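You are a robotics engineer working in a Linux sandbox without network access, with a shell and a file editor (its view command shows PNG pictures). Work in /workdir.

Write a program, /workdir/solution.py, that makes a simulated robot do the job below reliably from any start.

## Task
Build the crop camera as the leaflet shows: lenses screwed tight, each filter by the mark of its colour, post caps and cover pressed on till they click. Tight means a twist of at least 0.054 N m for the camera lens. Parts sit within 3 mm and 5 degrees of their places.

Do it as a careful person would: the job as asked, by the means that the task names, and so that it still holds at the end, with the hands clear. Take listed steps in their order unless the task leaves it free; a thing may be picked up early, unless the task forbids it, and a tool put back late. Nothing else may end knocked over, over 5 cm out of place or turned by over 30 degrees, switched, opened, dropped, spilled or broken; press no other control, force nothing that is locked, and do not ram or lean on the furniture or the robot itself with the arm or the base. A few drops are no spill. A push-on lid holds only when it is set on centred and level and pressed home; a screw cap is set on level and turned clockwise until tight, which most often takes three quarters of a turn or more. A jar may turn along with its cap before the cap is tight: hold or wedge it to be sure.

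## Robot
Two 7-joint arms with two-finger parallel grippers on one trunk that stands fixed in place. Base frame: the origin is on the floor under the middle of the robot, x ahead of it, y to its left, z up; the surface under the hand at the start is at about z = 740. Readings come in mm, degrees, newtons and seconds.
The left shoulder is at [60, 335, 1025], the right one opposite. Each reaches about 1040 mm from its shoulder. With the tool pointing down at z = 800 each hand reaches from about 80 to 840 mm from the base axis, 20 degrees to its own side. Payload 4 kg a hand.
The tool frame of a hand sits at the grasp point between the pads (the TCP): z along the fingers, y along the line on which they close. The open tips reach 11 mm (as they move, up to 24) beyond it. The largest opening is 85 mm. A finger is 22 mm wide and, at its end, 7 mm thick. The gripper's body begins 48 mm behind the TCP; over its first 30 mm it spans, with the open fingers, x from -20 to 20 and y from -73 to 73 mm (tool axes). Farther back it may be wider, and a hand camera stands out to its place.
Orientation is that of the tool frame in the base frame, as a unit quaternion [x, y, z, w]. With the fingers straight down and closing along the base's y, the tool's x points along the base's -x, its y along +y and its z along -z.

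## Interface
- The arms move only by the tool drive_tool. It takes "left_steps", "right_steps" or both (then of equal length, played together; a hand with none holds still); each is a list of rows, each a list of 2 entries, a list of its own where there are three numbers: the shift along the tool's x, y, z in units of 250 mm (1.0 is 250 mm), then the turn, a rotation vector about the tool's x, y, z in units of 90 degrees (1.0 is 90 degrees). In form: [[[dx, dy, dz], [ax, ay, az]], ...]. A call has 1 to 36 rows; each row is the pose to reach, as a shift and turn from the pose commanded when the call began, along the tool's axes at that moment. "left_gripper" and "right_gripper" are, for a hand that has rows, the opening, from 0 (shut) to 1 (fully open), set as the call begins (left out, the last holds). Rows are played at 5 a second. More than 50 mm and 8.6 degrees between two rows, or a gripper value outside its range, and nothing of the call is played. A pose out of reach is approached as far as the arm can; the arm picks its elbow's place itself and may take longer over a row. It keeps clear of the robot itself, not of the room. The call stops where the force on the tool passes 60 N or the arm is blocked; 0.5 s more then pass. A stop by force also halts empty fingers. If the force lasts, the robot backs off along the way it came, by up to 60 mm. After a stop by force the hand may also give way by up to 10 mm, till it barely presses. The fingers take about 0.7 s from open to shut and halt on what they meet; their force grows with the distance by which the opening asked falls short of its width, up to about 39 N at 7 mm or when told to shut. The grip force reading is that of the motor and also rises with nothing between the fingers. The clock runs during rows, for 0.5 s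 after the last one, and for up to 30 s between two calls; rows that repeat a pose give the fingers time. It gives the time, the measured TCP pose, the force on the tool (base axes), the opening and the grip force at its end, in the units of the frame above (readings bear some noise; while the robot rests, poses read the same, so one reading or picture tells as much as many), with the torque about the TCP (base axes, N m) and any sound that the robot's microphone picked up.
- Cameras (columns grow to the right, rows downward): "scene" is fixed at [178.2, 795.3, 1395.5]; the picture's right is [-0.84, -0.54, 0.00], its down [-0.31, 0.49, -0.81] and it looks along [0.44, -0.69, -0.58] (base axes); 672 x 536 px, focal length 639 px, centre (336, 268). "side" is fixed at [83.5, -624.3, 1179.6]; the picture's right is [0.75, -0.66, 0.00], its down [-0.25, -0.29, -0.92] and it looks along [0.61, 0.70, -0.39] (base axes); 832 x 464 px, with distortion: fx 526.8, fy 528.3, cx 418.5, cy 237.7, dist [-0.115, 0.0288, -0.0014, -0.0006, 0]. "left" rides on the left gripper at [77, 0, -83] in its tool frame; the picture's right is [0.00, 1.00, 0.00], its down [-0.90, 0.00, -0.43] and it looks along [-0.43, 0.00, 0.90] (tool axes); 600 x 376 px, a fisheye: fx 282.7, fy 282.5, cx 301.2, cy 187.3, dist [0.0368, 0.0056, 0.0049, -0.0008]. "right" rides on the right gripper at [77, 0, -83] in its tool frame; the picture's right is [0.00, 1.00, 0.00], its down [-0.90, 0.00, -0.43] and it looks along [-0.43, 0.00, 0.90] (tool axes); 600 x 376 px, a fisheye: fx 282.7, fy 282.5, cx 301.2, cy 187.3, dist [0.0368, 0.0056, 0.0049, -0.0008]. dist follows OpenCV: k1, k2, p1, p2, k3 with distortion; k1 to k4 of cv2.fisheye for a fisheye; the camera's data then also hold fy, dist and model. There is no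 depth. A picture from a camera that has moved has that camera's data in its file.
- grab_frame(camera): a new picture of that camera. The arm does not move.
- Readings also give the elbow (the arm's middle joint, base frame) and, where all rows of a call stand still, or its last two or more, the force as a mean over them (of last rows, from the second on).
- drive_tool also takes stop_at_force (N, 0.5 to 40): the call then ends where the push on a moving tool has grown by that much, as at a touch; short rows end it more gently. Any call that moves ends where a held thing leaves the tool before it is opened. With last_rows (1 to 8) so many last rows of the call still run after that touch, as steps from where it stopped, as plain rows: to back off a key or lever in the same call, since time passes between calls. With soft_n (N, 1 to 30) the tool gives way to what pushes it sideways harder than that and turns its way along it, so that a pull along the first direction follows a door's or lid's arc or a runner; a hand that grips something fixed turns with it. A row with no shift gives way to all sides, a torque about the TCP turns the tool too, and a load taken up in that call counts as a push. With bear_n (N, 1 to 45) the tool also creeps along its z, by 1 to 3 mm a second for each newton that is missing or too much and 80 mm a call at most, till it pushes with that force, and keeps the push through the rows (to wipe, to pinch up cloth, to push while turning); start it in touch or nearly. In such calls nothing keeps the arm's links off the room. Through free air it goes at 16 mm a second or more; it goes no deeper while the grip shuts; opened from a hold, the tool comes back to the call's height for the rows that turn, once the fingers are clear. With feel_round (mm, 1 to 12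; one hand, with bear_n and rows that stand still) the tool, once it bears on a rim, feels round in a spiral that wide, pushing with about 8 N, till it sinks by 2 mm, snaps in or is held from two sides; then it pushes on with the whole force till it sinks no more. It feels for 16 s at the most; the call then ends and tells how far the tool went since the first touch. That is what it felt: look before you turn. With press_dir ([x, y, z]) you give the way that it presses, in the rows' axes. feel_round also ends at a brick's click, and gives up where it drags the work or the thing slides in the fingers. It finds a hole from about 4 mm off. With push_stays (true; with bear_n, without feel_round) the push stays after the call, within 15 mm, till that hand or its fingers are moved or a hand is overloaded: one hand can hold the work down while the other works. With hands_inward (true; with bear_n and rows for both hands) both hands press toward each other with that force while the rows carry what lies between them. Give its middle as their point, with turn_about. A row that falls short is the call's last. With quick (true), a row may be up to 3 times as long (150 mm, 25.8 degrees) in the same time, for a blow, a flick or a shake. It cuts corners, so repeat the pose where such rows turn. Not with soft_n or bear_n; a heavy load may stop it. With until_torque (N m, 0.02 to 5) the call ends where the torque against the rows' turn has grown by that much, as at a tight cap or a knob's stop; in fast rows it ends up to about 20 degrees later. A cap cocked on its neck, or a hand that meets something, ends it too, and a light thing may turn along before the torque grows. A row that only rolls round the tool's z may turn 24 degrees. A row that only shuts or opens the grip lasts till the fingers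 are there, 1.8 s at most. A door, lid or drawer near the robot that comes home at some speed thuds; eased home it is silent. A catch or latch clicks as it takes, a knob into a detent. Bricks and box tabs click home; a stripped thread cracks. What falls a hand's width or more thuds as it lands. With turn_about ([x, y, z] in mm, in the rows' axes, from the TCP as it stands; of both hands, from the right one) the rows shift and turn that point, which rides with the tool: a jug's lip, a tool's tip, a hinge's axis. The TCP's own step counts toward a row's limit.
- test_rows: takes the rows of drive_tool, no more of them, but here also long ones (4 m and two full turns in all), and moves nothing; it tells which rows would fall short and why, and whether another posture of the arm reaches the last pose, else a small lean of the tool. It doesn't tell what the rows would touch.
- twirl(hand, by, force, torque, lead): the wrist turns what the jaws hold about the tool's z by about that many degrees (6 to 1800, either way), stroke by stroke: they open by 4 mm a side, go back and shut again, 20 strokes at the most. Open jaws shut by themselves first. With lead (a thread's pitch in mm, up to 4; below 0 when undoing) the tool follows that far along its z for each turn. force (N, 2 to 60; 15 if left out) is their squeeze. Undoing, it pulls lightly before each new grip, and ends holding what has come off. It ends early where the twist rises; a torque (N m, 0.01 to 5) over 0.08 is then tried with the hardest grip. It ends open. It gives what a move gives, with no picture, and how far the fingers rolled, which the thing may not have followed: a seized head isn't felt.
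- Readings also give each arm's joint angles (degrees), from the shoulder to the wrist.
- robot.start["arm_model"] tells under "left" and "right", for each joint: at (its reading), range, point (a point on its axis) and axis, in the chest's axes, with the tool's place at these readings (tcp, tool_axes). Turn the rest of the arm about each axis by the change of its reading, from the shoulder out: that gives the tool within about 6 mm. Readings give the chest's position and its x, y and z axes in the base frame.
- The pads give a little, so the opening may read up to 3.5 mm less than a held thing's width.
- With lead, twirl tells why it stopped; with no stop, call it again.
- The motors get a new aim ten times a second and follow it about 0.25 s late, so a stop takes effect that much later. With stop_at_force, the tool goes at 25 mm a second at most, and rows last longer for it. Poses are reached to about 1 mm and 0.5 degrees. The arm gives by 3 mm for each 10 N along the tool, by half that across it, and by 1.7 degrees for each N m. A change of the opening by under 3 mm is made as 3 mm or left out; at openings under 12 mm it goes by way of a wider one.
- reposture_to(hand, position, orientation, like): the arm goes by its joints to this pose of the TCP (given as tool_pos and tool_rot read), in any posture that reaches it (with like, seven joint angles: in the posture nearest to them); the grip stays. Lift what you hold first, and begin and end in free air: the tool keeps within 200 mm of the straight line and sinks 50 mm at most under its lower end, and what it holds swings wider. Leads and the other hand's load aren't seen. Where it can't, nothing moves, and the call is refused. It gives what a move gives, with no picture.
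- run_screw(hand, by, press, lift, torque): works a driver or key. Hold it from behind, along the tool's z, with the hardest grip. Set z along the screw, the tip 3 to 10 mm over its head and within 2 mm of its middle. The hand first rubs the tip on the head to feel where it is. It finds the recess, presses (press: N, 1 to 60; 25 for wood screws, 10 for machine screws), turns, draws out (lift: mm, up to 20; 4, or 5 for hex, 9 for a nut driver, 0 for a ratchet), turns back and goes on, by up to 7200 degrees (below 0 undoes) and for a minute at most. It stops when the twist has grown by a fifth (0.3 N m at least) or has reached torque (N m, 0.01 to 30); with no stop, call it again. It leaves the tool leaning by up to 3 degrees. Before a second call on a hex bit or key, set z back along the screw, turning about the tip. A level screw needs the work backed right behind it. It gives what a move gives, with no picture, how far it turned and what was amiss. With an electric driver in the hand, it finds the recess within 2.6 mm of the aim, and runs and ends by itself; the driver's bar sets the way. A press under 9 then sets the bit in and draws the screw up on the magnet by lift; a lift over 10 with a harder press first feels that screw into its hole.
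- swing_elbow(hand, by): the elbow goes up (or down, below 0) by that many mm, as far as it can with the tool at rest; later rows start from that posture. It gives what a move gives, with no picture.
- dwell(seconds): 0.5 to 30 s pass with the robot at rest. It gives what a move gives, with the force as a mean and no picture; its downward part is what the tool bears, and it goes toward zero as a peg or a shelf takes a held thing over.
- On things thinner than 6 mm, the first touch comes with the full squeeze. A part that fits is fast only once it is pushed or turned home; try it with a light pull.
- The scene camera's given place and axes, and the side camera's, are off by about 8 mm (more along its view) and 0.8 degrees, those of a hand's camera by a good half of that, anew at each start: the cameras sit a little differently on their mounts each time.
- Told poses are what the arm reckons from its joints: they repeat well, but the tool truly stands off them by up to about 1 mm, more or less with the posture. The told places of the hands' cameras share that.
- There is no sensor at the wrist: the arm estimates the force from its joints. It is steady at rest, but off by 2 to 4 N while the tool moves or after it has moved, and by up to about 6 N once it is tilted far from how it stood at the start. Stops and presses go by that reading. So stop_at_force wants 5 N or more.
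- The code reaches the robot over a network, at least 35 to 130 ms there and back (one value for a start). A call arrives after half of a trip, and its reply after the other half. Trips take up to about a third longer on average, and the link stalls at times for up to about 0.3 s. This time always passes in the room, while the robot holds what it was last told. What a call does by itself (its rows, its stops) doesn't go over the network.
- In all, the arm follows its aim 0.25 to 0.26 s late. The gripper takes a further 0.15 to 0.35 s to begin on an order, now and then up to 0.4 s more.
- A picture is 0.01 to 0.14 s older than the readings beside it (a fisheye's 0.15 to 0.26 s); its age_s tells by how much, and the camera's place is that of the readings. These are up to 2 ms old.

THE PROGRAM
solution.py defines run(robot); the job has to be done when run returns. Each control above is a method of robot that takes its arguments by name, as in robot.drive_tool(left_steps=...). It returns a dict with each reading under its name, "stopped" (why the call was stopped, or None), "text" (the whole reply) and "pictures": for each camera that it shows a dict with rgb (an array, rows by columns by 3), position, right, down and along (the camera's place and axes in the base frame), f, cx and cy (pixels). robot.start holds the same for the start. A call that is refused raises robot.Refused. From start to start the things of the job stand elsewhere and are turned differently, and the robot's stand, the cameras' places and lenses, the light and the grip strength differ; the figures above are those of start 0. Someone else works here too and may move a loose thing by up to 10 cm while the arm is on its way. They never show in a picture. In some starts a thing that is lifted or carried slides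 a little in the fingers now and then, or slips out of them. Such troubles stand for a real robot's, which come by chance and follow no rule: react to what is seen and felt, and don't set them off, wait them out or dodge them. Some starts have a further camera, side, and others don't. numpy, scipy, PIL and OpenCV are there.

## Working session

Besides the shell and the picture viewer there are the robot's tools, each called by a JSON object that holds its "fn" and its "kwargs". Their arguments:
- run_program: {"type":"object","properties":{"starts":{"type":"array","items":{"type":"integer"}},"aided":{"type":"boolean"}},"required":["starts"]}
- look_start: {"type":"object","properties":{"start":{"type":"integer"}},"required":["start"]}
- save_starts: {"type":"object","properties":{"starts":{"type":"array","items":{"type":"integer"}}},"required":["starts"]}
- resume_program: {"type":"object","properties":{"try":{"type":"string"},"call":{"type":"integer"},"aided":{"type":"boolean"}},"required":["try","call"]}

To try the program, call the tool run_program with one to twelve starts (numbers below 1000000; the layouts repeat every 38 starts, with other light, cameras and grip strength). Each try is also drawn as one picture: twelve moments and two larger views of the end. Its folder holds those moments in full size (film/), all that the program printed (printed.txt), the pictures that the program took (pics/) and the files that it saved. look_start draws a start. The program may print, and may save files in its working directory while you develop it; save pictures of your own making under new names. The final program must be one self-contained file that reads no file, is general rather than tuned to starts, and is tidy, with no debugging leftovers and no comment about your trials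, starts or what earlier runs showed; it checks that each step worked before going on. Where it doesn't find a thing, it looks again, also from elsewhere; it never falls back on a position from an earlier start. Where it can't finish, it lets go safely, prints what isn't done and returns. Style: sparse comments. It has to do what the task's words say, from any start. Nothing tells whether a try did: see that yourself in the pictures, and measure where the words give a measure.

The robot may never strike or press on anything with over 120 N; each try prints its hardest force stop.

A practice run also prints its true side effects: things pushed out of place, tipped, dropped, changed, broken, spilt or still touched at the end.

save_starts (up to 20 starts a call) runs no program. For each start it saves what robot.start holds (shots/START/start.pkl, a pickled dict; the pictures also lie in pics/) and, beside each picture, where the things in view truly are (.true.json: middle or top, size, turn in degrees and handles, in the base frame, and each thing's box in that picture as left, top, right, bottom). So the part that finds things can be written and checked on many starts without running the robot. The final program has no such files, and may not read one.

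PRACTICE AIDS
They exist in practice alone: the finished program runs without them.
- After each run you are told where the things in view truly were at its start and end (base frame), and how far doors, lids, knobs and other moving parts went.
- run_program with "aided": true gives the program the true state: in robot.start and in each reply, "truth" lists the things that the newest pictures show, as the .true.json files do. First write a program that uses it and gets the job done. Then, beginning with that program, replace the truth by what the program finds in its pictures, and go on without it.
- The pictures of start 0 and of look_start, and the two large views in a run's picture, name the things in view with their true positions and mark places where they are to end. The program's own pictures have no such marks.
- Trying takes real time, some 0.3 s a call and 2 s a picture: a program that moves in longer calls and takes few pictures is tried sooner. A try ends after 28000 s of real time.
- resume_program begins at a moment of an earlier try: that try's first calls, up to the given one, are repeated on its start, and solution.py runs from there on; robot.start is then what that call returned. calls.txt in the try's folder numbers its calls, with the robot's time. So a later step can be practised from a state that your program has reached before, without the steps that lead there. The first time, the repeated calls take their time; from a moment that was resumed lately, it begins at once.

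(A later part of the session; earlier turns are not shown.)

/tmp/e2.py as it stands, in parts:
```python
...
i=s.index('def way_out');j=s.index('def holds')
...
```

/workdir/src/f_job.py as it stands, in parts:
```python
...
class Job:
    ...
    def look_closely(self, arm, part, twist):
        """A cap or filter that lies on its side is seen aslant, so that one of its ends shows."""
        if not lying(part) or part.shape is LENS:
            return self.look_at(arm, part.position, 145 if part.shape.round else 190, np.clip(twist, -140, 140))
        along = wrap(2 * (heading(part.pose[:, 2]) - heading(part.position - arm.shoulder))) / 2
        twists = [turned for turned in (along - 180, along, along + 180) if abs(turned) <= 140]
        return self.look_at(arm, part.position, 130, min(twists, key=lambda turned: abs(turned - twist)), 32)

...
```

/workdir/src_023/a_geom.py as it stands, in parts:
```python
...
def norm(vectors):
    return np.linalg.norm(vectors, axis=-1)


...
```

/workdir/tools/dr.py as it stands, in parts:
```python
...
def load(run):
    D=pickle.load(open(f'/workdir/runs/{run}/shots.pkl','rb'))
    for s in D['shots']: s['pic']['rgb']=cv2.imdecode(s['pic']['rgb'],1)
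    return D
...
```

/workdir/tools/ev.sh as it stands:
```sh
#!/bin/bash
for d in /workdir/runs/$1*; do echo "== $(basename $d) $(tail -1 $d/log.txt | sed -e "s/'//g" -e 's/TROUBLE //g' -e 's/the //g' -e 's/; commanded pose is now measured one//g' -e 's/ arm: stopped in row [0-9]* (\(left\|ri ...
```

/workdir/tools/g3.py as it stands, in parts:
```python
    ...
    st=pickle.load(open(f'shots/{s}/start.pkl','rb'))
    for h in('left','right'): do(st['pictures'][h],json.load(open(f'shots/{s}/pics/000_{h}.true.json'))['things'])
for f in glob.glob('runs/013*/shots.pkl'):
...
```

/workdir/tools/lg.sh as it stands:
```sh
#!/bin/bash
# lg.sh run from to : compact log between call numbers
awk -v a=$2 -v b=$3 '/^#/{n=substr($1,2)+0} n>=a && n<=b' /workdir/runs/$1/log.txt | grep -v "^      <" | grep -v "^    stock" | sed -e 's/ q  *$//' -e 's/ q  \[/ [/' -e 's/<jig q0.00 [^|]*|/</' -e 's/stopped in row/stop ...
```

```bash
cd /workdir && tools/lg.sh 025_start2000 54 64 170; echo; tools/lg.sh 025_start2007 28 38 170; echo;  tools/lg.sh 025_start2007 70 80 170; echo; tools/lg.sh 025_start2003 336 360 170
```

```text
#55 117s l pick/grip 1 [779.2,190.3,799.2 yaw 112 tilt 8 roll -0] F -1,-0,1 op 36.0   
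#56 118s l pick/move 2 [778.4,191.2,789.3 yaw 112 tilt 8 roll -0] F -0,0,-1 op 36.0   
#57 120s l <genexpr>/creep 8 [778.5,190.3,766.7 yaw 112 tilt 8 roll -0] F -2,0,0 op 36.0   
#58 122s l pick/grip 1 [778.4,190.3,766.7 yaw 112 tilt 8 roll -0] F -2,-0,0 op 25.9   
#59 124s l bring/pick 7 [778.5,190.1,805.3 yaw 112 tilt 8 roll 0] F 0,0,-1 op 25.9   
    load <lens mount q0.77 788.7,164.2,783.5 t0 y112 | ERR -0.3,-0.8,0.5 t0 y-68> change -0.08,0.29,0.15 S21
    goal 0.21 [659.4,29.2,793.7 yaw 90 tilt 8 roll 0] 
#61 125s l line_up/travel 8 [673.0,48.9,831.2 yaw 92 tilt 8 roll -0] F -0,0,1 op 0.0 q 12,61,-24,50,15,68,58 e1231  ['stop 6: the held thing left the tool']
    TROUBLE left arm: stop 6: the held thing left the tool; the commanded pose is now the measured one 
#62 126s l recover/grip 1 [673.2,49.0,831.6 yaw 92 tilt 8 roll -0] F -0,0,1 op 5.9   
#63 128s l recover/move 4 [672.7,48.6,871.6 yaw 92 tilt 8 roll -0] F 0,1,-1 op 5.9   
#64 129s l look_at/travel 4 [677.2,77.3,881.4 yaw 87 tilt 14 roll 0] F -0,-0,0 op 85.1 q 5,58,-30,50,12,71,69 e1250  

#28 77s l look_at/travel 3 [641.6,210.1,831.1 yaw -167 tilt 14 roll -0] F -2,1,-3 op 85.2 q 25,43,17,88,-9,38,-20 e1329  
    update <board q0.66 696.0,223.4,748.3 t1 y-167 | ERR -0.0,-0.6,-0.7 t0 y-167> S12
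    evidence 0.66 
    plan 0 4.69 left [695.9,223.4,767.4 yaw -167 tilt 0 roll 0] 
#30 79s l approach/travel 4 [696.3,224.3,798.9 yaw -166 tilt 0 roll 0] F -1,3,-1 op 85.2 q 13,59,9,57,-9,64,-18 e1243  
    update <board q0.65 695.8,223.4,748.6 t1 y-167 | ERR -0.2,-0.6,-0.4 t0 y-167> S13
    evidence 0.63 
#32 81s l pick/grip 1 [696.3,224.0,799.3 yaw -167 tilt 0 roll 0] F -1,3,-1 op 62.4   
#33 82s l pick/move 2 [695.0,223.8,788.3 yaw -167 tilt 0 roll 0] F -0,1,-0 op 62.4   
#34 84s l <genexpr>/creep 8 [695.7,223.7,766.8 yaw -167 tilt 0 roll 0] F -0,2,1 op 62.4   
#35 86s l pick/grip 1 [695.6,223.2,766.9 yaw -167 tilt 0 roll -0] F -0,1,-0 op 43.2   
#36 88s l bring/pick 7 [695.7,223.6,805.5 yaw -167 tilt 0 roll -0] F -2,1,-0 op 30.9   ['stop 7: the held thing left the tool']
    TROUBLE left arm: stop 7: the held thing left the tool; the commanded pose is now the measured one 
#37 89s l recover/grip 1 [695.6,223.6,805.5 yaw -167 tilt 0 roll -0] F -2,1,-0 op 37.2   
#38 90s l recover/move 4 [695.6,223.3,845.8 yaw -167 tilt 0 roll -0] F 1,0,-2 op 37.2   

#70 149s l approach/travel 5 [444.6,204.4,799.5 yaw 159 tilt 0 roll -0] F -1,1,-0 op 85.2 q 24,34,8,114,-9,33,11 e1373  
    update <lens mount q0.72 421.2,214.0,744.6 t0 y159 | ERR 0.2,-1.0,-0.4 t0 y159> S24
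    evidence 0.76 
#72 151s l pick/grip 1 [444.5,204.5,799.7 yaw 159 tilt 0 roll -0] F -1,1,-0 op 36.3   
#73 152s l pick/move 2 [444.3,205.2,789.9 yaw 159 tilt 0 roll -0] F -2,1,1 op 36.3   
#74 154s l <genexpr>/creep 8 [443.9,204.7,767.3 yaw 159 tilt 0 roll 0] F -1,1,1 op 36.3   
#75 156s l pick/grip 1 [444.0,204.8,767.6 yaw 159 tilt 0 roll -0] F -1,1,1 op 26.1   
#76 158s l bring/pick 7 [444.3,205.3,805.5 yaw 159 tilt 0 roll -0] F -2,2,-3 op 26.1   
    load <lens mount q0.74 420.9,214.1,782.0 t0 y159 | ERR -0.1,-0.9,-1.0 t0 y159> change -0.40,-0.09,0.46 S25
    goal 0.96 [660.2,-25.1,795.5 yaw -90 tilt 0 roll -0] 
#78 160s l line_up/travel 17 [538.2,104.2,819.5 yaw -152 tilt 0 roll -0] F -1,2,-3 op 0.0 q 38,44,23,87,-20,52,-37 e1323  ['stop 7: the held thing left the tool']
    TROUBLE left arm: stop 7: the held thing left the tool; the commanded pose is now the measured one 
#79 161s l recover/grip 1 [538.4,104.0,819.6 yaw -152 tilt 0 roll -0] F -1,2,-3 op 6.0   
#80 163s l recover/move 4 [538.4,103.6,860.4 yaw -152 tilt 0 roll -0] F -1,-1,-2 op 6.0   

#336 631s r pick/grip 1 [548.7,-167.6,765.2 yaw -90 tilt 50 roll -0] F -1,1,-0 op 17.6   
#337 633s r bring/pick 7 [548.9,-167.8,804.0 yaw -90 tilt 50 roll -0] F -0,-1,-1 op 17.6   
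    load <lens q0.76 549.0,-149.0,783.3 t90 y90 | ERR 1.0,-1.0,-3.7 t90 y-180> change -2.84,0.05,1.92 S68
    goal 3.90 [610.8,-27.7,804.2 yaw 90 tilt 40 roll 0] 
#339 638s r line_up/travel 20 [600.8,-50.5,836.2 yaw 120 tilt 42 roll -20] F 1,-2,-1 op 17.6 q -1,52,-16,84,-42,46,-38 e1285  
#340 639s r line_up/travel 7 [610.5,-27.6,829.2 yaw 90 tilt 40 roll -0] F 0,-2,0 op 17.6 q 6,52,-7,81,-47,49,-68 e1282  
    load <lens q0.56 610.6,-7.0,810.4 t0 y-13 | ERR 1.6,2.0,-0.6 t0 y-80> change 0.11,-0.03,-0.05 S69
    work 0.41 368 < ERR 2.7,-1.1,0.0 t0 y-90> 
    work 0.40 247 < ERR 2.4,-1.5,0.0 t0 y-90> 
#342 641s r line_up/move 4 [611.8,-29.3,812.9 yaw 89 tilt 40 roll 0] F 1,-1,0 op 17.6   
    load <lens q0.32 611.9,-9.4,792.7 t0 y113 | ERR 1.9,0.6,-2.3 t0 y-81> change 1.57,0.06,0.70 S70
    work 0.46 332 < ERR 2.6,-1.2,0.0 t0 y-90> 
    work 0.42 222 < ERR 2.5,-1.5,0.0 t0 y-90> 
#344 643s r line_up/move 3 [611.9,-29.4,813.1 yaw 89 tilt 40 roll 0] F 1,-1,0 op 17.6   
#345 645s r set_in/creep 7 [612.4,-29.4,805.8 yaw 89 tilt 40 roll 0] F 1,-0,1 op 17.6   ['stop 7: force']
    down 0.01 
#346 646s r let_go/grip 1 [612.4,-29.3,805.7 yaw 89 tilt 40 roll 0] F 1,0,0 op 25.6   
#347 648s r bring/let_go 5 [612.4,-29.4,850.3 yaw 89 tilt 40 roll 0] F -1,-0,-2 op 25.6   
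#348 650s r check_seat/move 5 [612.3,-29.5,850.2 yaw 89 tilt 40 roll 0] F -1,-0,-2 op 84.8   
    work 0.46 623 < ERR 2.9,-1.7,0.0 t0 y-90> 
    work 0.41 491 < ERR 2.8,-2.0,0.0 t0 y-90> 
    check <lens q0.32 610.3,-10.1,784.3 t5 y-166 | ERR -4.7,-20.1,-1.7 t90 y-5> -2.06,-0.08,-1.23 0.50 False S71
    UNSURE 
#350 653s r look_at/travel 10 [594.5,42.8,830.5 yaw 109 tilt 14 roll -0] F 1,-1,0 op 84.8 q 48,63,23,44,-7,79,-106 e1212  
    work 0.53 606 < ERR 1.7,0.4,0.0 t0 y-90> 
    work 0.48 488 < ERR 1.7,0.6,0.0 t0 y-90> 
    check <lens q0.19 609.2,-5.3,785.1 t1 y-12 | ERR -5.8,-15.3,-0.9 t90 y-5> -2.34,2.11,-0.37 1.00 False S72
    UNSURE 
#352 657s r look_at/travel 14 [558.7,-25.6,831.6 yaw -161 tilt 14 roll 0] F 2,-1,0 op 84.8 q 31,41,-4,91,10,35,-21 e1341  
    work 0.54 630 < ERR 2.7,-0.2,0.0 t0 y-90> 
    work 0.47 490 < ERR 2.7,-0.1,0.0 t0 y-90> 
    check <lens q0.18 614.1,-10.7,785.7 t2 y96 | ERR -0.9,-20.7,-0.3 t90 y-5> 1.78,-2.58,0.18 1.00 False S73
    UNSURE 
#354 659s r look_at/travel 6 [557.5,-24.3,926.3 yaw -163 tilt 14 roll -0] F 0,-0,-0 op 84.8 q 31,34,-4,84,8,49,-22 e1374  
#356 663s r look_at/travel 16 [637.7,-58.6,926.0 yaw -64 tilt 14 roll -0] F 0,-1,-1 op 84.8 q 7,57,-35,46,14,83,86 e1258  
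    fallen <lens q0.77 617.0,9.6,785.7 t90 y-94 | ERR 2.0,-0.4,-0.3 t90 y-5> S75
    TROUBLE the lens does not sit in its place 
#358 689s r recover/grip 1 [637.6,-58.5,926.0 yaw -64 tilt 14 roll -0] F 0,-1,-1 op 84.8   
    plan 0 inf None None 
    plan 5 14.62 right [616.7,6.6,806.8 yaw 86 tilt 0 roll 0] 
#359 694s r look_at/travel 20 [624.4,29.6,860.3 yaw 146 tilt 5 roll 5] F 2,-3,1 op 84.8 q 35,63,4,35,0,85,-68 e1213  
#360 697s r look_at/travel 10 [618.3,63.9,833.5 yaw 86 tilt 12 roll -3] F 3,-0,0 op 84.8 q 42,72,16,21,-4,94,-131 e1150  
    update <lens q0.71 616.2,10.0,785.7 t90 y-94 | ERR 1.2,-0.0,-0.3 t90 y-5> S76
    evidence 0.71 
    plan 0 inf None None 
    plan 5 14.62 right [616.0,6.9,806.8 yaw 86 tilt 0 roll 0] 
```

```bash
cd /workdir && ls; ls v | head -30; python3 - <<'E'
import cv2,numpy as np
a=cv2.imread('start0/pics/000_side.png');b=cv2.imread('start0/pics/000_scene.png');print(a.shape,b.shape)
E
cat NOTES* notes* 2>/dev/null | head -60
```

```text
exp
pics
runs
shots
solution.py
solution_023.py.bak
src
src_021
src_023
start0
tools
v
a.png
b.png
c.png
scene0.png
scene12.png
scene18.png
scene24.png
scene30.png
scene6.png
(464, 832, 3) (536, 672, 3)
```

View /workdir/runs/025_start2001/film.png

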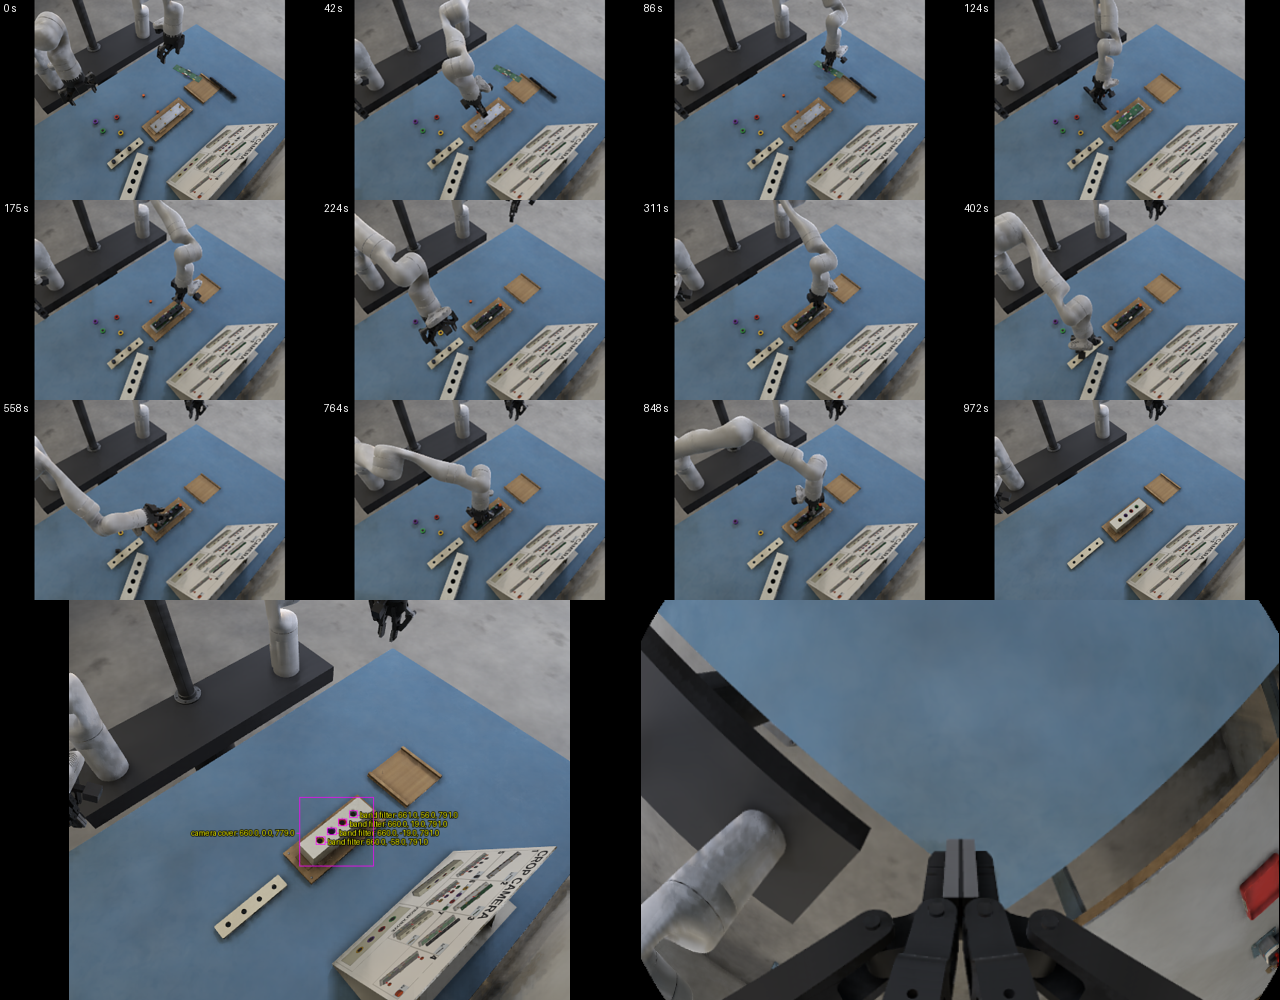

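```bash
cd /workdir && ls shots | head -50 | tr '\n' ' '; ls exp pics | head -30; python3 - <<'E'
import cv2,glob,json,numpy as np
ims=[]
for f in sorted(glob.glob('shots/*/pics/*side.true.json')+glob.glob('shots/*/pics/*scene.true.json')):
    T=json.load(open(f));T=T if isinstance(T,list) else T.get('things',T)
    cam=json.load(open(f.replace('.true','')))
    for t in T:
        if 'cover' in t['name']:
            c=np.array(t['centre']);d=np.array(cam['position'])-c;yaw=np.radians(t['yaw'])
            n=np.array([-np.sin(yaw),np.cos(yaw),0]);s=d@n/np.linalg.norm(d)
            if abs(s)>0.6:
                im=cv2.imread(f.replace('.true.json','.png'));l,tp,r,b=[int(v) for v in t['box']]
                crop=im[max(tp-4,0):b+4,max(l-4,0):r+4]
                if crop.shape[1]<90: continue
                crop=cv2.resize(crop,(300,180),interpolation=cv2.INTER_CUBIC);cv2.putText(crop,'%s %+.1f'%(f.split('/')[1],s),(2,14),0,0.5,(0,255,255),1);ims.append((s,crop))
ims.sort(key=lambda a:a[0]);print(len(ims))
sel=[i[1] for i in ims[:4]+ims[-4:]]
cv2.imwrite('v/a.png',np.vstack([np.hstack(sel[:4]),np.hstack(sel[4:])]))
E
```

```text
0 1 10 11 12 13 14 15 16 17 18 19 2 20 21 22 23 24 25 26 27 28 29 3 30 31 32 33 34 35 36 37 4 5 6 7 8 9 exp:
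base.py
bd.pkl
bs_cap.pkl
bs_filter.pkl
bs_lens.pkl
checks.pkl
drops.pkl
e1.py
e2.py
e3.py
e4.py
e5.py
e6.py
e7.py
ends.npy
first_018_start0.pkl
first_018_start15.pkl
first_018_start21.pkl
first_018_start3.pkl
first_018_start33.pkl
first_018_start4.pkl
first_019_start12.pkl
first_019_start13.pkl
first_019_start17.pkl
first_019_start19.pkl
first_019_start26.pkl
first_019_start29.pkl
first_019_start7.pkl
first_019_start9.pkl
28
```

View /workdir/v/a.png

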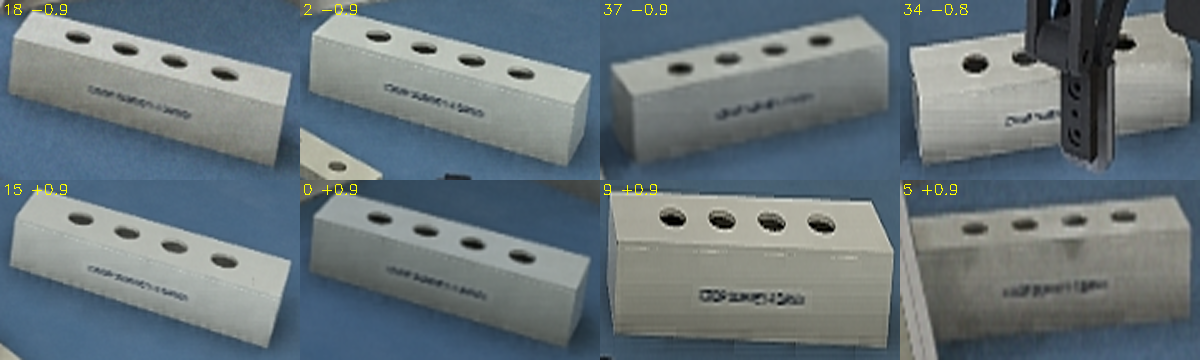

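{"fn": "run_program", "kwargs": {"starts": [2012,2013,2014,2015,2016,2017,2018,2019,2020,2021,2022,2023], "aided": true}}

```text
start 2012: the program ran to its end; ended at 913 s after 500 calls; force stops 0; side effects: none; picture: runs/026_start2012/film.png
truly, at the start (base frame, mm): four-sensor board middle [562.0, 301.0, 755.0], turned 179.0 degrees; lens mount middle [676.0, 436.0, 749.0], turned -157.0 degrees; band filter middle [387.0, -132.0, 746.0], turned 7.0 degrees; band filter middle [554.0, -65.0, 746.0], turned 106.0 degrees; band filter middle [478.0, -288.0, 746.0], turned 14.0 degrees; band filter middle [478.0, -135.0, 746.0], turned -141.0 degrees; camera lens middle [609.0, -64.0, 749.0], turned 112.0 degrees; camera lens middle [610.0, -152.0, 754.0], turned -90.0 degrees; camera lens middle [610.0, -197.0, 754.0], turned -90.0 degrees; camera lens middle [714.0, -285.0, 749.0], turned -166.0 degrees; post cap middle [404.0, 174.0, 747.0], turned 166.0 degrees; post cap middle [401.0, -63.0, 747.0], turned 8.0 degrees; camera cover middle [715.0, -144.0, 762.0], turned 91.0 degrees; camera back middle [610.0, 100.0, 767.0], turned -90.0 degrees
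truly, at the end (base frame, mm): four-sensor board middle [610.0, 100.0, 770.0], turned -90.0 degrees; lens mount middle [610.0, 99.0, 772.0], turned 90.0 degrees; band filter middle [611.0, 156.0, 791.0], turned 76.0 degrees; band filter middle [610.0, 118.0, 791.0], turned 128.0 degrees; band filter middle [611.0, 80.0, 791.0], turned 44.0 degrees; band filter middle [610.0, 42.0, 791.0], turned -131.0 degrees; camera lens middle [610.0, 42.0, 782.0], turned -77.0 degrees; camera lens middle [610.0, 118.0, 782.0], turned -67.0 degrees; camera lens middle [610.0, 156.0, 782.0], turned -39.0 degrees; camera lens middle [610.0, 80.0, 782.0], turned 164.0 degrees; post cap middle [610.0, 186.0, 784.0], turned 176.0 degrees; post cap middle [610.0, 14.0, 784.0], turned -3.0 degrees; camera cover middle [610.0, 100.0, 779.0], turned 90.0 degrees

start 2013: the program ran to its end; ended at 960 s after 498 calls; force stops 0; side effects: none; picture: runs/026_start2013/film.png
truly, at the start (base frame, mm): four-sensor board middle [600.0, 199.0, 748.0], turned -3.0 degrees; lens mount middle [817.0, 215.0, 752.0], turned -127.0 degrees; band filter middle [597.0, -388.0, 746.0], turned -41.0 degrees; band filter middle [482.0, -148.0, 746.0], turned -16.0 degrees; band filter middle [662.0, -427.0, 746.0], turned 19.0 degrees; band filter middle [510.0, -197.0, 746.0], turned -168.0 degrees; camera lens middle [617.0, -254.0, 749.0], turned -25.0 degrees; camera lens middle [710.0, -303.0, 754.0], turned -90.0 degrees; camera lens middle [743.0, -339.0, 749.0], turned -124.0 degrees; camera lens middle [710.0, -393.0, 754.0], turned -90.0 degrees; post cap middle [620.0, -123.0, 747.0], turned -114.0 degrees; post cap middle [574.0, -125.0, 747.0], turned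 -13.0 degrees; camera cover middle [884.0, -274.0, 762.0], turned -124.0 degrees; camera back middle [710.0, -50.0, 767.0], turned -90.0 degrees
truly, at the end (base frame, mm): four-sensor board middle [710.0, -51.0, 770.0], turned -90.0 degrees; lens mount middle [710.0, -51.0, 772.0], turned 90.0 degrees; band filter middle [710.0, 6.0, 791.0], turned 103.0 degrees; band filter middle [711.0, -32.0, 791.0], turned -16.0 degrees; band filter middle [711.0, -70.0, 791.0], turned 50.0 degrees; band filter middle [711.0, -109.0, 791.0], turned -170.0 degrees; camera lens middle [710.0, -70.0, 782.0], turned -154.0 degrees; camera lens middle [710.0, 6.0, 782.0], turned 62.0 degrees; camera lens middle [710.0, -108.0, 782.0], turned -100.0 degrees; camera lens middle [710.0, -32.0, 782.0], turned 12.0 degrees; post cap middle [710.0, -137.0, 784.0], turned -113.0 degrees; post cap middle [710.0, 35.0, 784.0], turned -5.0 degrees; camera cover middle [710.0, -51.0, 779.0], turned -90.0 degrees

start 2014: the program ran to its end; ended at 981 s after 526 calls; force stops 0; side effects: none; picture: runs/026_start2014/film.png
truly, at the start (base frame, mm): four-sensor board middle [488.0, 300.0, 745.0], turned -79.0 degrees; lens mount middle [703.0, 432.0, 751.0], turned -140.0 degrees; band filter middle [383.0, -147.0, 746.0], turned -127.0 degrees; band filter middle [513.0, 54.0, 746.0], turned 7.0 degrees; band filter middle [413.0, -228.0, 746.0], turned -161.0 degrees; band filter middle [468.0, -50.0, 746.0], turned -84.0 degrees; camera lens middle [616.0, 3.0, 751.0], turned -66.0 degrees; camera lens middle [659.0, -113.0, 749.0], turned -122.0 degrees; camera lens middle [610.0, -147.0, 754.0], turned -90.0 degrees; camera lens middle [534.0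, -74.0, 749.0], turned -119.0 degrees; post cap middle [536.0, 161.0, 747.0], turned 108.0 degrees; post cap middle [468.0, 146.0, 747.0], turned 137.0 degrees; camera cover middle [836.0, -173.0, 762.0], turned 107.0 degrees; camera back middle [610.0, 150.0, 767.0], turned -90.0 degrees; camera leaflet middle [903.0, 208.0, 873.0], turned -92.0 degrees
truly, at the end (base frame, mm): four-sensor board middle [610.0, 150.0, 770.0], turned -90.0 degrees; lens mount middle [610.0, 151.0, 772.0], turned -90.0 degrees; band filter middle [610.0, 208.0, 791.0], turned 78.0 degrees; band filter middle [610.0, 170.0, 791.0], turned 17.0 degrees; band filter middle [610.0, 132.0, 791.0], turned 130.0 degrees; band filter middle [610.0, 94.0, 791.0], turned -58.0 degrees; camera lens middle [610.0, 94.0, 782.0], turned 68.0 degrees; camera lens middle [610.0, 132.0, 782.0], turned 175.0 degrees; camera lens middle [610.0, 208.0, 782.0], turned -67.0 degrees; camera lens middle [610.0, 170.0, 782.0], turned -133.0 degrees; post cap middle [610.0, 64.0, 784.0], turned 108.0 degrees; post cap middle [610.0, 236.0, 784.0], turned 157.0 degrees; camera cover middle [610.0, 150.0, 779.0], turned 90.0 degrees

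start 2015: the program ran to its end; ended at 993 s after 533 calls; force stops 0; side effects: none; picture: runs/026_start2015/film.png
truly, at the start (base frame, mm): four-sensor board middle [566.0, 236.0, 752.0], turned 39.0 degrees; lens mount middle [787.0, 60.0, 745.0], turned -107.0 degrees; band filter middle [456.0, -357.0, 746.0], turned 86.0 degrees; band filter middle [538.0, -95.0, 746.0], turned 142.0 degrees; band filter middle [562.0, -366.0, 746.0], turned -99.0 degrees; band filter middle [551.0, -241.0, 746.0], turned -155.0 degrees; camera lens middle [716.0, -199.0, 749.0], turned 91.0 degrees; camera lens middle [608.0, -248.0, 749.0], turned 150.0 degrees; camera lens middle [719.0, -387.0, 749.0], turned -27.0 degrees; camera lens middle [786.0, -413.0, 749.0], turned 65.0 degrees; post cap middle [431.0, -91.0, 747.0], turned -55.0 degrees; post cap middle [574.0, -181.0, 747.0], turned -103.0 degrees; camera cover middle [788.0, -213.0, 762.0], turned -84.0 degrees; camera back middle [660.0, -50.0, 767.0], turned -90.0 degrees
truly, at the end (base frame, mm): four-sensor board middle [661.0, -50.0, 770.0], turned -90.0 degrees; lens mount middle [660.0, -50.0, 772.0], turned -90.0 degrees; band filter middle [661.0, 7.0, 791.0], turned 107.0 degrees; band filter middle [661.0, -31.0, 791.0], turned 157.0 degrees; band filter middle [661.0, -69.0, 791.0], turned -24.0 degrees; band filter middle [660.0, -108.0, 791.0], turned -145.0 degrees; camera lens middle [660.0, -107.0, 782.0], turned -99.0 degrees; camera lens middle [661.0, -31.0, 782.0], turned -91.0 degrees; camera lens middle [660.0, -69.0, 782.0], turned -73.0 degrees; camera lens middle [661.0, 7.0, 782.0], turned -78.0 degrees; post cap middle [660.0, -136.0, 784.0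], turned -135.0 degrees; post cap middle [660.0, 36.0, 784.0], turned -84.0 degrees; camera cover middle [660.0, -50.0, 779.0], turned -90.0 degrees

start 2016: the program ran to its end; ended at 143 s after 63 calls; force stops 0; side effects: cc bar is still touched; picture: runs/026_start2016/film.png
truly, at the start (base frame, mm): four-sensor board middle [343.0, 200.0, 745.0], turned 80.0 degrees; lens mount middle [617.0, 264.0, 757.0], turned -84.0 degrees; band filter middle [397.0, -328.0, 746.0], turned 171.0 degrees; band filter middle [532.0, -170.0, 746.0], turned 112.0 degrees; band filter middle [506.0, -292.0, 746.0], turned 19.0 degrees; band filter middle [491.0, -232.0, 746.0], turned -49.0 degrees; camera lens middle [671.0, -169.0, 749.0], turned -175.0 degrees; camera lens middle [578.0, -221.0, 749.0], turned 106.0 degrees; camera lens middle [528.0, -338.0, 749.0], turned -39.0 degrees; camera lens middle [651.0, -411.0, 749.0], turned 132.0 degrees; post cap middle [375.0, -52.0, 747.0], turned 83.0 degrees; post cap middle [528.0, -41.0, 747.0], turned -143.0 degrees; camera cover middle [747.0, -329.0, 762.0], turned -71.0 degrees; camera back middle [610.0, 0.0, 767.0], turned -90.0 degrees
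truly, at the end (base frame, mm): four-sensor board middle [611.0, -1.0, 770.0], turned -90.0 degrees; lens mount middle [617.0, 264.0, 835.0], turned -84.0 degrees; band filter middle [397.0, -328.0, 746.0], turned 171.0 degrees; band filter middle [532.0, -170.0, 746.0], turned 112.0 degrees; band filter middle [506.0, -292.0, 746.0], turned 19.0 degrees; band filter middle [491.0, -232.0, 746.0], turned -49.0 degrees; camera lens middle [671.0, -169.0, 749.0], turned -175.0 degrees; camera lens middle [578.0, -221.0, 749.0], turned 106.0 degrees; camera lens middle [528.0, -338.0, 749.0], turned -39.0 degrees; camera lens middle [651.0, -411.0, 749.0], turned 132.0 degrees; post cap middle [375.0, -52.0, 747.0], turned 83.0 degrees; post cap middle [528.0, -41.0, 747.0], turned -143.0 degrees; camera cover middle [747.0, -329.0, 762.0], turned -71.0 degrees; camera back middle [610.0, 0.0, 767.0], turned -90.0 degrees; camera leaflet middle [915.0, 49.0, 873.0], turned -104.0 degrees
Stopped: nowhere to put the lens mount. Not done: lens mount, post caps, lenses, filters, cover.
The hand could not be cleared: nowhere to put the lens mount.

start 2017: the program ran to its end; ended at 959 s after 506 calls; force stops 0; side effects: none; picture: runs/026_start2017/film.png
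truly, at the start (base frame, mm): four-sensor board middle [593.0, 277.0, 754.0], turned -4.0 degrees; lens mount middle [813.0, 282.0, 751.0], turned -131.0 degrees; band filter middle [631.0, -317.0, 746.0], turned 84.0 degrees; band filter middle [600.0, -138.0, 746.0], turned 99.0 degrees; band filter middle [632.0, -399.0, 746.0], turned -80.0 degrees; band filter middle [613.0, -212.0, 746.0], turned 150.0 degrees; camera lens middle [607.0, 13.0, 749.0], turned 169.0 degrees; camera lens middle [710.0, -202.0, 754.0], turned -90.0 degrees; camera lens middle [710.0, -247.0, 754.0], turned -90.0 degrees; camera lens middle [697.0, -339.0, 749.0], turned 35.0 degrees; post cap middle [577.0, 135.0, 747.0], turned -92.0 degrees; post cap middle [570.0, 83.0, 747.0], turned -8.0 degrees; camera cover middle [782.0, -237.0, 762.0], turned -96.0 degrees; camera back middle [710.0, 50.0, 767.0], turned -90.0 degrees
truly, at the end (base frame, mm): four-sensor board middle [710.0, 50.0, 770.0], turned -90.0 degrees; lens mount middle [710.0, 49.0, 772.0], turned -90.0 degrees; band filter middle [710.0, 106.0, 791.0], turned -55.0 degrees; band filter middle [710.0, 68.0, 791.0], turned -51.0 degrees; band filter middle [711.0, 30.0, 791.0], turned 61.0 degrees; band filter middle [711.0, -8.0, 791.0], turned -100.0 degrees; camera lens middle [710.0, 30.0, 782.0], turned -147.0 degrees; camera lens middle [710.0, 68.0, 782.0], turned -67.0 degrees; camera lens middle [710.0, 106.0, 782.0], turned -29.0 degrees; camera lens middle [710.0, -8.0, 782.0], turned -88.0 degrees; post cap middle [710.0, -36.0, 784.0], turned -157.0 degrees; post cap middle [710.0, 136.0, 784.0], turned 2.0 degrees; camera cover middle [710.0, 50.0, 779.0], turned -90.0 degrees

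start 2018: the program ran to its end; ended at 988 s after 537 calls; force stops 0; side effects: none; picture: runs/026_start2018/film.png
truly, at the start (base frame, mm): four-sensor board middle [777.0, 133.0, 745.0], turned 81.0 degrees; lens mount middle [491.0, 132.0, 745.0], turned 129.0 degrees; band filter middle [512.0, -319.0, 746.0], turned -63.0 degrees; band filter middle [499.0, -162.0, 746.0], turned -77.0 degrees; band filter middle [674.0, -521.0, 746.0], turned -130.0 degrees; band filter middle [491.0, -211.0, 746.0], turned -87.0 degrees; camera lens middle [693.0, -285.0, 749.0], turned -159.0 degrees; camera lens middle [627.0, -339.0, 749.0], turned -9.0 degrees; camera lens middle [626.0, -380.0, 749.0], turned 145.0 degrees; camera lens middle [755.0, -507.0, 749.0], turned 157.0 degrees; post cap middle [539.0, -95.0, 747.0], turned -117.0 degrees; post cap middle [561.0, -137.0, 747.0], turned -71.0 degrees; camera cover middle [900.0, -358.0, 762.0], turned -3.0 degrees; camera back middle [660.0, -50.0, 767.0], turned -90.0 degrees
truly, at the end (base frame, mm): four-sensor board middle [661.0, -50.0, 770.0], turned -90.0 degrees; lens mount middle [661.0, -50.0, 772.0], turned 90.0 degrees; band filter middle [661.0, 7.0, 791.0], turned -32.0 degrees; band filter middle [661.0, -31.0, 791.0], turned -126.0 degrees; band filter middle [661.0, -68.0, 791.0], turned -53.0 degrees; band filter middle [661.0, -107.0, 791.0], turned -79.0 degrees; camera lens middle [661.0, 7.0, 782.0], turned -70.0 degrees; camera lens middle [661.0, -31.0, 782.0], turned 70.0 degrees; camera lens middle [661.0, -107.0, 782.0], turned -102.0 degrees; camera lens middle [661.0, -69.0, 782.0], turned -112.0 degrees; post cap middle [660.0, -136.0, 784.0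], turned -125.0 degrees; post cap middle [660.0, 36.0, 784.0], turned -71.0 degrees; camera cover middle [660.0, -50.0, 779.0], turned 90.0 degrees

start 2019: the program ran to its end; ended at 922 s after 493 calls; force stops 0; side effects: none; picture: runs/026_start2019/film.png
truly, at the start (base frame, mm): four-sensor board middle [418.0, 247.0, 745.0], turned 89.0 degrees; lens mount middle [695.0, 321.0, 757.0], turned 135.0 degrees; band filter middle [601.0, -237.0, 746.0], turned -105.0 degrees; band filter middle [584.0, 19.0, 746.0], turned 146.0 degrees; band filter middle [417.0, -214.0, 746.0], turned -77.0 degrees; band filter middle [474.0, -109.0, 746.0], turned 162.0 degrees; camera lens middle [491.0, -11.0, 749.0], turned 103.0 degrees; camera lens middle [544.0, -38.0, 749.0], turned 101.0 degrees; camera lens middle [660.0, -198.0, 754.0], turned -90.0 degrees; camera lens middle [734.0, -222.0, 749.0], turned 177.0 degrees; post cap middle [521.0, 147.0, 747.0], turned 144.0 degrees; post cap middle [480.0, 38.0, 747.0], turned -170.0 degrees; camera cover middle [881.0, -154.0, 762.0], turned 56.0 degrees; camera back middle [660.0, 100.0, 767.0], turned -90.0 degrees; camera leaflet middle [895.0, 225.0, 873.0], turned -93.0 degrees
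truly, at the end (base frame, mm): four-sensor board middle [660.0, 100.0, 770.0], turned -90.0 degrees; lens mount middle [661.0, 100.0, 772.0], turned 90.0 degrees; band filter middle [661.0, 157.0, 791.0], turned 155.0 degrees; band filter middle [660.0, 119.0, 791.0], turned -174.0 degrees; band filter middle [661.0, 81.0, 791.0], turned -177.0 degrees; band filter middle [660.0, 43.0, 791.0], turned 162.0 degrees; camera lens middle [661.0, 119.0, 782.0], turned -86.0 degrees; camera lens middle [661.0, 81.0, 782.0], turned -148.0 degrees; camera lens middle [661.0, 157.0, 782.0], turned -117.0 degrees; camera lens middle [661.0, 43.0, 782.0], turned -102.0 degrees; post cap middle [660.0, 14.0, 784.0], turned 143.0 degrees; post cap middle [660.0, 186.0, 784.0], turned -151.0 degrees; camera cover middle [660.0, 100.0, 779.0], turned 90.0 degrees

start 2020: the program ran to its end; ended at 935 s after 517 calls; force stops 0; side effects: none; picture: runs/026_start2020/film.png
truly, at the start (base frame, mm): four-sensor board middle [773.0, 282.0, 745.0], turned -83.0 degrees; lens mount middle [398.0, 331.0, 745.0], turned -30.0 degrees; band filter middle [428.0, -178.0, 746.0], turned 129.0 degrees; band filter middle [486.0, 11.0, 746.0], turned 136.0 degrees; band filter middle [428.0, -237.0, 746.0], turned -49.0 degrees; band filter middle [584.0, -32.0, 746.0], turned -77.0 degrees; camera lens middle [660.0, -108.0, 754.0], turned -90.0 degrees; camera lens middle [660.0, -153.0, 754.0], turned -90.0 degrees; camera lens middle [625.0, -169.0, 749.0], turned -115.0 degrees; camera lens middle [613.0, -287.0, 749.0], turned 103.0 degrees; post cap middle [579.0, 88.0, 747.0], turned 145.0 degrees; post cap middle [530.0, -6.0, 747.0], turned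 -83.0 degrees; camera cover middle [783.0, -129.0, 762.0], turned -111.0 degrees; camera back middle [660.0, 100.0, 767.0], turned -90.0 degrees
truly, at the end (base frame, mm): four-sensor board middle [660.0, 99.0, 770.0], turned -90.0 degrees; lens mount middle [660.0, 99.0, 772.0], turned 90.0 degrees; band filter middle [661.0, 156.0, 791.0], turned 119.0 degrees; band filter middle [660.0, 118.0, 791.0], turned 176.0 degrees; band filter middle [660.0, 79.0, 791.0], turned 72.0 degrees; band filter middle [661.0, 42.0, 791.0], turned -126.0 degrees; camera lens middle [660.0, 156.0, 782.0], turned -67.0 degrees; camera lens middle [660.0, 118.0, 782.0], turned -67.0 degrees; camera lens middle [660.0, 42.0, 782.0], turned -101.0 degrees; camera lens middle [660.0, 80.0, 782.0], turned -98.0 degrees; post cap middle [660.0, 13.0, 784.0], turned 154.0 degrees; post cap middle [660.0, 185.0, 784.0], turned -63.0 degrees; camera cover middle [660.0, 99.0, 779.0], turned -90.0 degrees

start 2021: the program ran to its end; ended at 917 s after 471 calls; force stops 0; side effects: none; picture: runs/026_start2021/film.png
truly, at the start (base frame, mm): four-sensor board middle [621.0, 280.0, 753.0], turned -167.0 degrees; lens mount middle [779.0, 405.0, 753.0], turned -76.0 degrees; band filter middle [549.0, -129.0, 746.0], turned -114.0 degrees; band filter middle [521.0, -2.0, 746.0], turned 121.0 degrees; band filter middle [440.0, -136.0, 746.0], turned -108.0 degrees; band filter middle [590.0, -53.0, 746.0], turned -164.0 degrees; camera lens middle [630.0, -114.0, 749.0], turned -179.0 degrees; camera lens middle [710.0, -153.0, 754.0], turned -90.0 degrees; camera lens middle [710.0, -198.0, 754.0], turned -90.0 degrees; camera lens middle [705.0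, -338.0, 749.0], turned -124.0 degrees; post cap middle [645.0, 195.0, 747.0], turned 162.0 degrees; post cap middle [705.0, -47.0, 747.0], turned 117.0 degrees; camera cover middle [783.0, -139.0, 762.0], turned -82.0 degrees; camera back middle [710.0, 100.0, 767.0], turned -90.0 degrees
truly, at the end (base frame, mm): four-sensor board middle [710.0, 99.0, 770.0], turned -90.0 degrees; lens mount middle [710.0, 99.0, 772.0], turned -90.0 degrees; band filter middle [711.0, 156.0, 791.0], turned -104.0 degrees; band filter middle [711.0, 118.0, 791.0], turned 171.0 degrees; band filter middle [710.0, 80.0, 791.0], turned -28.0 degrees; band filter middle [710.0, 43.0, 791.0], turned -155.0 degrees; camera lens middle [710.0, 80.0, 782.0], turned 175.0 degrees; camera lens middle [711.0, 156.0, 782.0], turned -89.0 degrees; camera lens middle [710.0, 118.0, 782.0], turned 32.0 degrees; camera lens middle [710.0, 42.0, 782.0], turned 163.0 degrees; post cap middle [710.0, 185.0, 784.0], turned 162.0 degrees; post cap middle [710.0, 13.0, 784.0], turned 126.0 degrees; camera cover middle [710.0, 99.0, 779.0], turned -90.0 degrees

start 2022: the program ran to its end; ended at 1003 s after 536 calls; force stops 0; side effects: none; picture: runs/026_start2022/film.png
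truly, at the start (base frame, mm): four-sensor board middle [438.0, 42.0, 745.0], turned -81.0 degrees; lens mount middle [644.0, 327.0, 756.0], turned 116.0 degrees; band filter middle [571.0, -210.0, 746.0], turned -65.0 degrees; band filter middle [578.0, -102.0, 746.0], turned 170.0 degrees; band filter middle [519.0, -183.0, 746.0], turned 144.0 degrees; band filter middle [481.0, -116.0, 746.0], turned -71.0 degrees; camera lens middle [558.0, -12.0, 749.0], turned 98.0 degrees; camera lens middle [707.0, -146.0, 749.0], turned 10.0 degrees; camera lens middle [660.0, -198.0, 754.0], turned -90.0 degrees; camera lens middle [812.0, -274.0, 749.0], turned 145.0 degrees; post cap middle [578.0, 178.0, 747.0], turned -132.0 degrees; post cap middle [501.0, -31.0, 747.0], turned 63.0 degrees; camera cover middle [804.0, -80.0, 762.0], turned 113.0 degrees; camera back middle [660.0, 100.0, 767.0], turned -90.0 degrees; camera leaflet middle [861.0, 278.0, 873.0], turned -92.0 degrees
truly, at the end (base frame, mm): four-sensor board middle [661.0, 99.0, 770.0], turned -90.0 degrees; lens mount middle [661.0, 100.0, 772.0], turned 90.0 degrees; band filter middle [661.0, 157.0, 791.0], turned -47.0 degrees; band filter middle [661.0, 119.0, 791.0], turned 179.0 degrees; band filter middle [661.0, 81.0, 791.0], turned 66.0 degrees; band filter middle [661.0, 43.0, 791.0], turned -55.0 degrees; camera lens middle [661.0, 81.0, 782.0], turned -147.0 degrees; camera lens middle [661.0, 119.0, 782.0], turned 93.0 degrees; camera lens middle [661.0, 157.0, 782.0], turned 103.0 degrees; camera lens middle [661.0, 43.0, 782.0], turned -100.0 degrees; post cap middle [660.0, 185.0, 784.0], turned -132.0 degrees; post cap middle [660.0, 13.0, 784.0], turned 59.0 degrees; camera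 cover middle [660.0, 99.0, 779.0], turned 90.0 degrees

start 2023: the program ran to its end; ended at 883 s after 481 calls; force stops 0; side effects: none; picture: runs/026_start2023/film.png
truly, at the start (base frame, mm): four-sensor board middle [446.0, 24.0, 745.0], turned -102.0 degrees; lens mount middle [452.0, 292.0, 747.0], turned 154.0 degrees; band filter middle [418.0, -216.0, 746.0], turned 172.0 degrees; band filter middle [483.0, -183.0, 746.0], turned -112.0 degrees; band filter middle [391.0, -306.0, 746.0], turned -163.0 degrees; band filter middle [323.0, -195.0, 746.0], turned -2.0 degrees; camera lens middle [574.0, -212.0, 749.0], turned 134.0 degrees; camera lens middle [551.0, -158.0, 749.0], turned -67.0 degrees; camera lens middle [610.0, -298.0, 754.0], turned -90.0 degrees; camera lens middle [618.0, -432.0, 749.0], turned -72.0 degrees; post cap middle [546.0, -92.0, 747.0], turned -146.0 degrees; post cap middle [378.0, -103.0, 747.0], turned 82.0 degrees; camera cover middle [770.0, -317.0, 762.0], turned 131.0 degrees; camera back middle [610.0, 0.0, 767.0], turned -90.0 degrees
truly, at the end (base frame, mm): four-sensor board middle [610.0, 0.0, 770.0], turned -90.0 degrees; lens mount middle [610.0, 0.0, 772.0], turned -90.0 degrees; band filter middle [611.0, 57.0, 791.0], turned 132.0 degrees; band filter middle [610.0, 19.0, 791.0], turned -101.0 degrees; band filter middle [611.0, -19.0, 791.0], turned -132.0 degrees; band filter middle [611.0, -57.0, 791.0], turned 17.0 degrees; camera lens middle [610.0, -57.0, 782.0], turned -119.0 degrees; camera lens middle [610.0, -19.0, 782.0], turned -78.0 degrees; camera lens middle [610.0, 57.0, 782.0], turned -58.0 degrees; camera lens middle [610.0, 19.0, 782.0], turned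 -60.0 degrees; post cap middle [610.0, -87.0, 784.0], turned -157.0 degrees; post cap middle [610.0, 85.0, 784.0], turned 111.0 degrees; camera cover middle [610.0, -1.0, 779.0], turned 90.0 degrees
```

```bash
cd /workdir; tools/ev.sh 026 600
```

```text
== 026_start2012 sim 913 cpu 72 elbow 991 [#252 DETOUR lens, #328 DETOUR lens]
== 026_start2013 sim 960 cpu 69 elbow 925 [#323 DETOUR lens]
== 026_start2014 sim 981 cpu 83 elbow 940 [#314 DETOUR lens, #379 left: held thing left tool, #402 DETOUR green filter, #493 UNSURE]
== 026_start2015 sim 993 cpu 78 elbow 967 [#81 right: held thing left tool, #329 DETOUR lens, #441 right: held thing left tool]
== 026_start2016 sim 143 cpu 32 elbow 1179 [#62 nowhere to put lens mount, #63 nowhere to put lens mount, #63 nowhere to put lens mount, #63 nowhere to put lens mount, #63 nowhere to put lens mount, #63 nowhere to put lens mount, #63 nowhere to put lens mount, #63 nowhere to put lens mount, #63 nowhere to put lens mount]
== 026_start2017 sim 959 cpu 76 elbow 921 [#64 DETOUR lens mount, #128 left: held thing left tool]
== 026_start2018 sim 988 cpu 73 elbow 977 [#34 board is not where it was, #51 DETOUR board, #284 DETOUR lens, #355 DETOUR lens, #461 UNSURE]
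== 026_start2019 sim 922 cpu 72 elbow 892 [#316 DETOUR lens]
== 026_start2020 sim 934 cpu 74 elbow 1063 [#313 DETOUR lens, #422 right: held thing left tool, #445 DETOUR purple filter]
== 026_start2021 sim 917 cpu 65 elbow 930 []
== 026_start2022 sim 1003 cpu 83 elbow 873 [#44 board is not found, #353 DETOUR lens, #438 red filter is not where it was, #503 UNSURE]
== 026_start2023 sim 883 cpu 67 elbow 1053 [#314 DETOUR lens]
```

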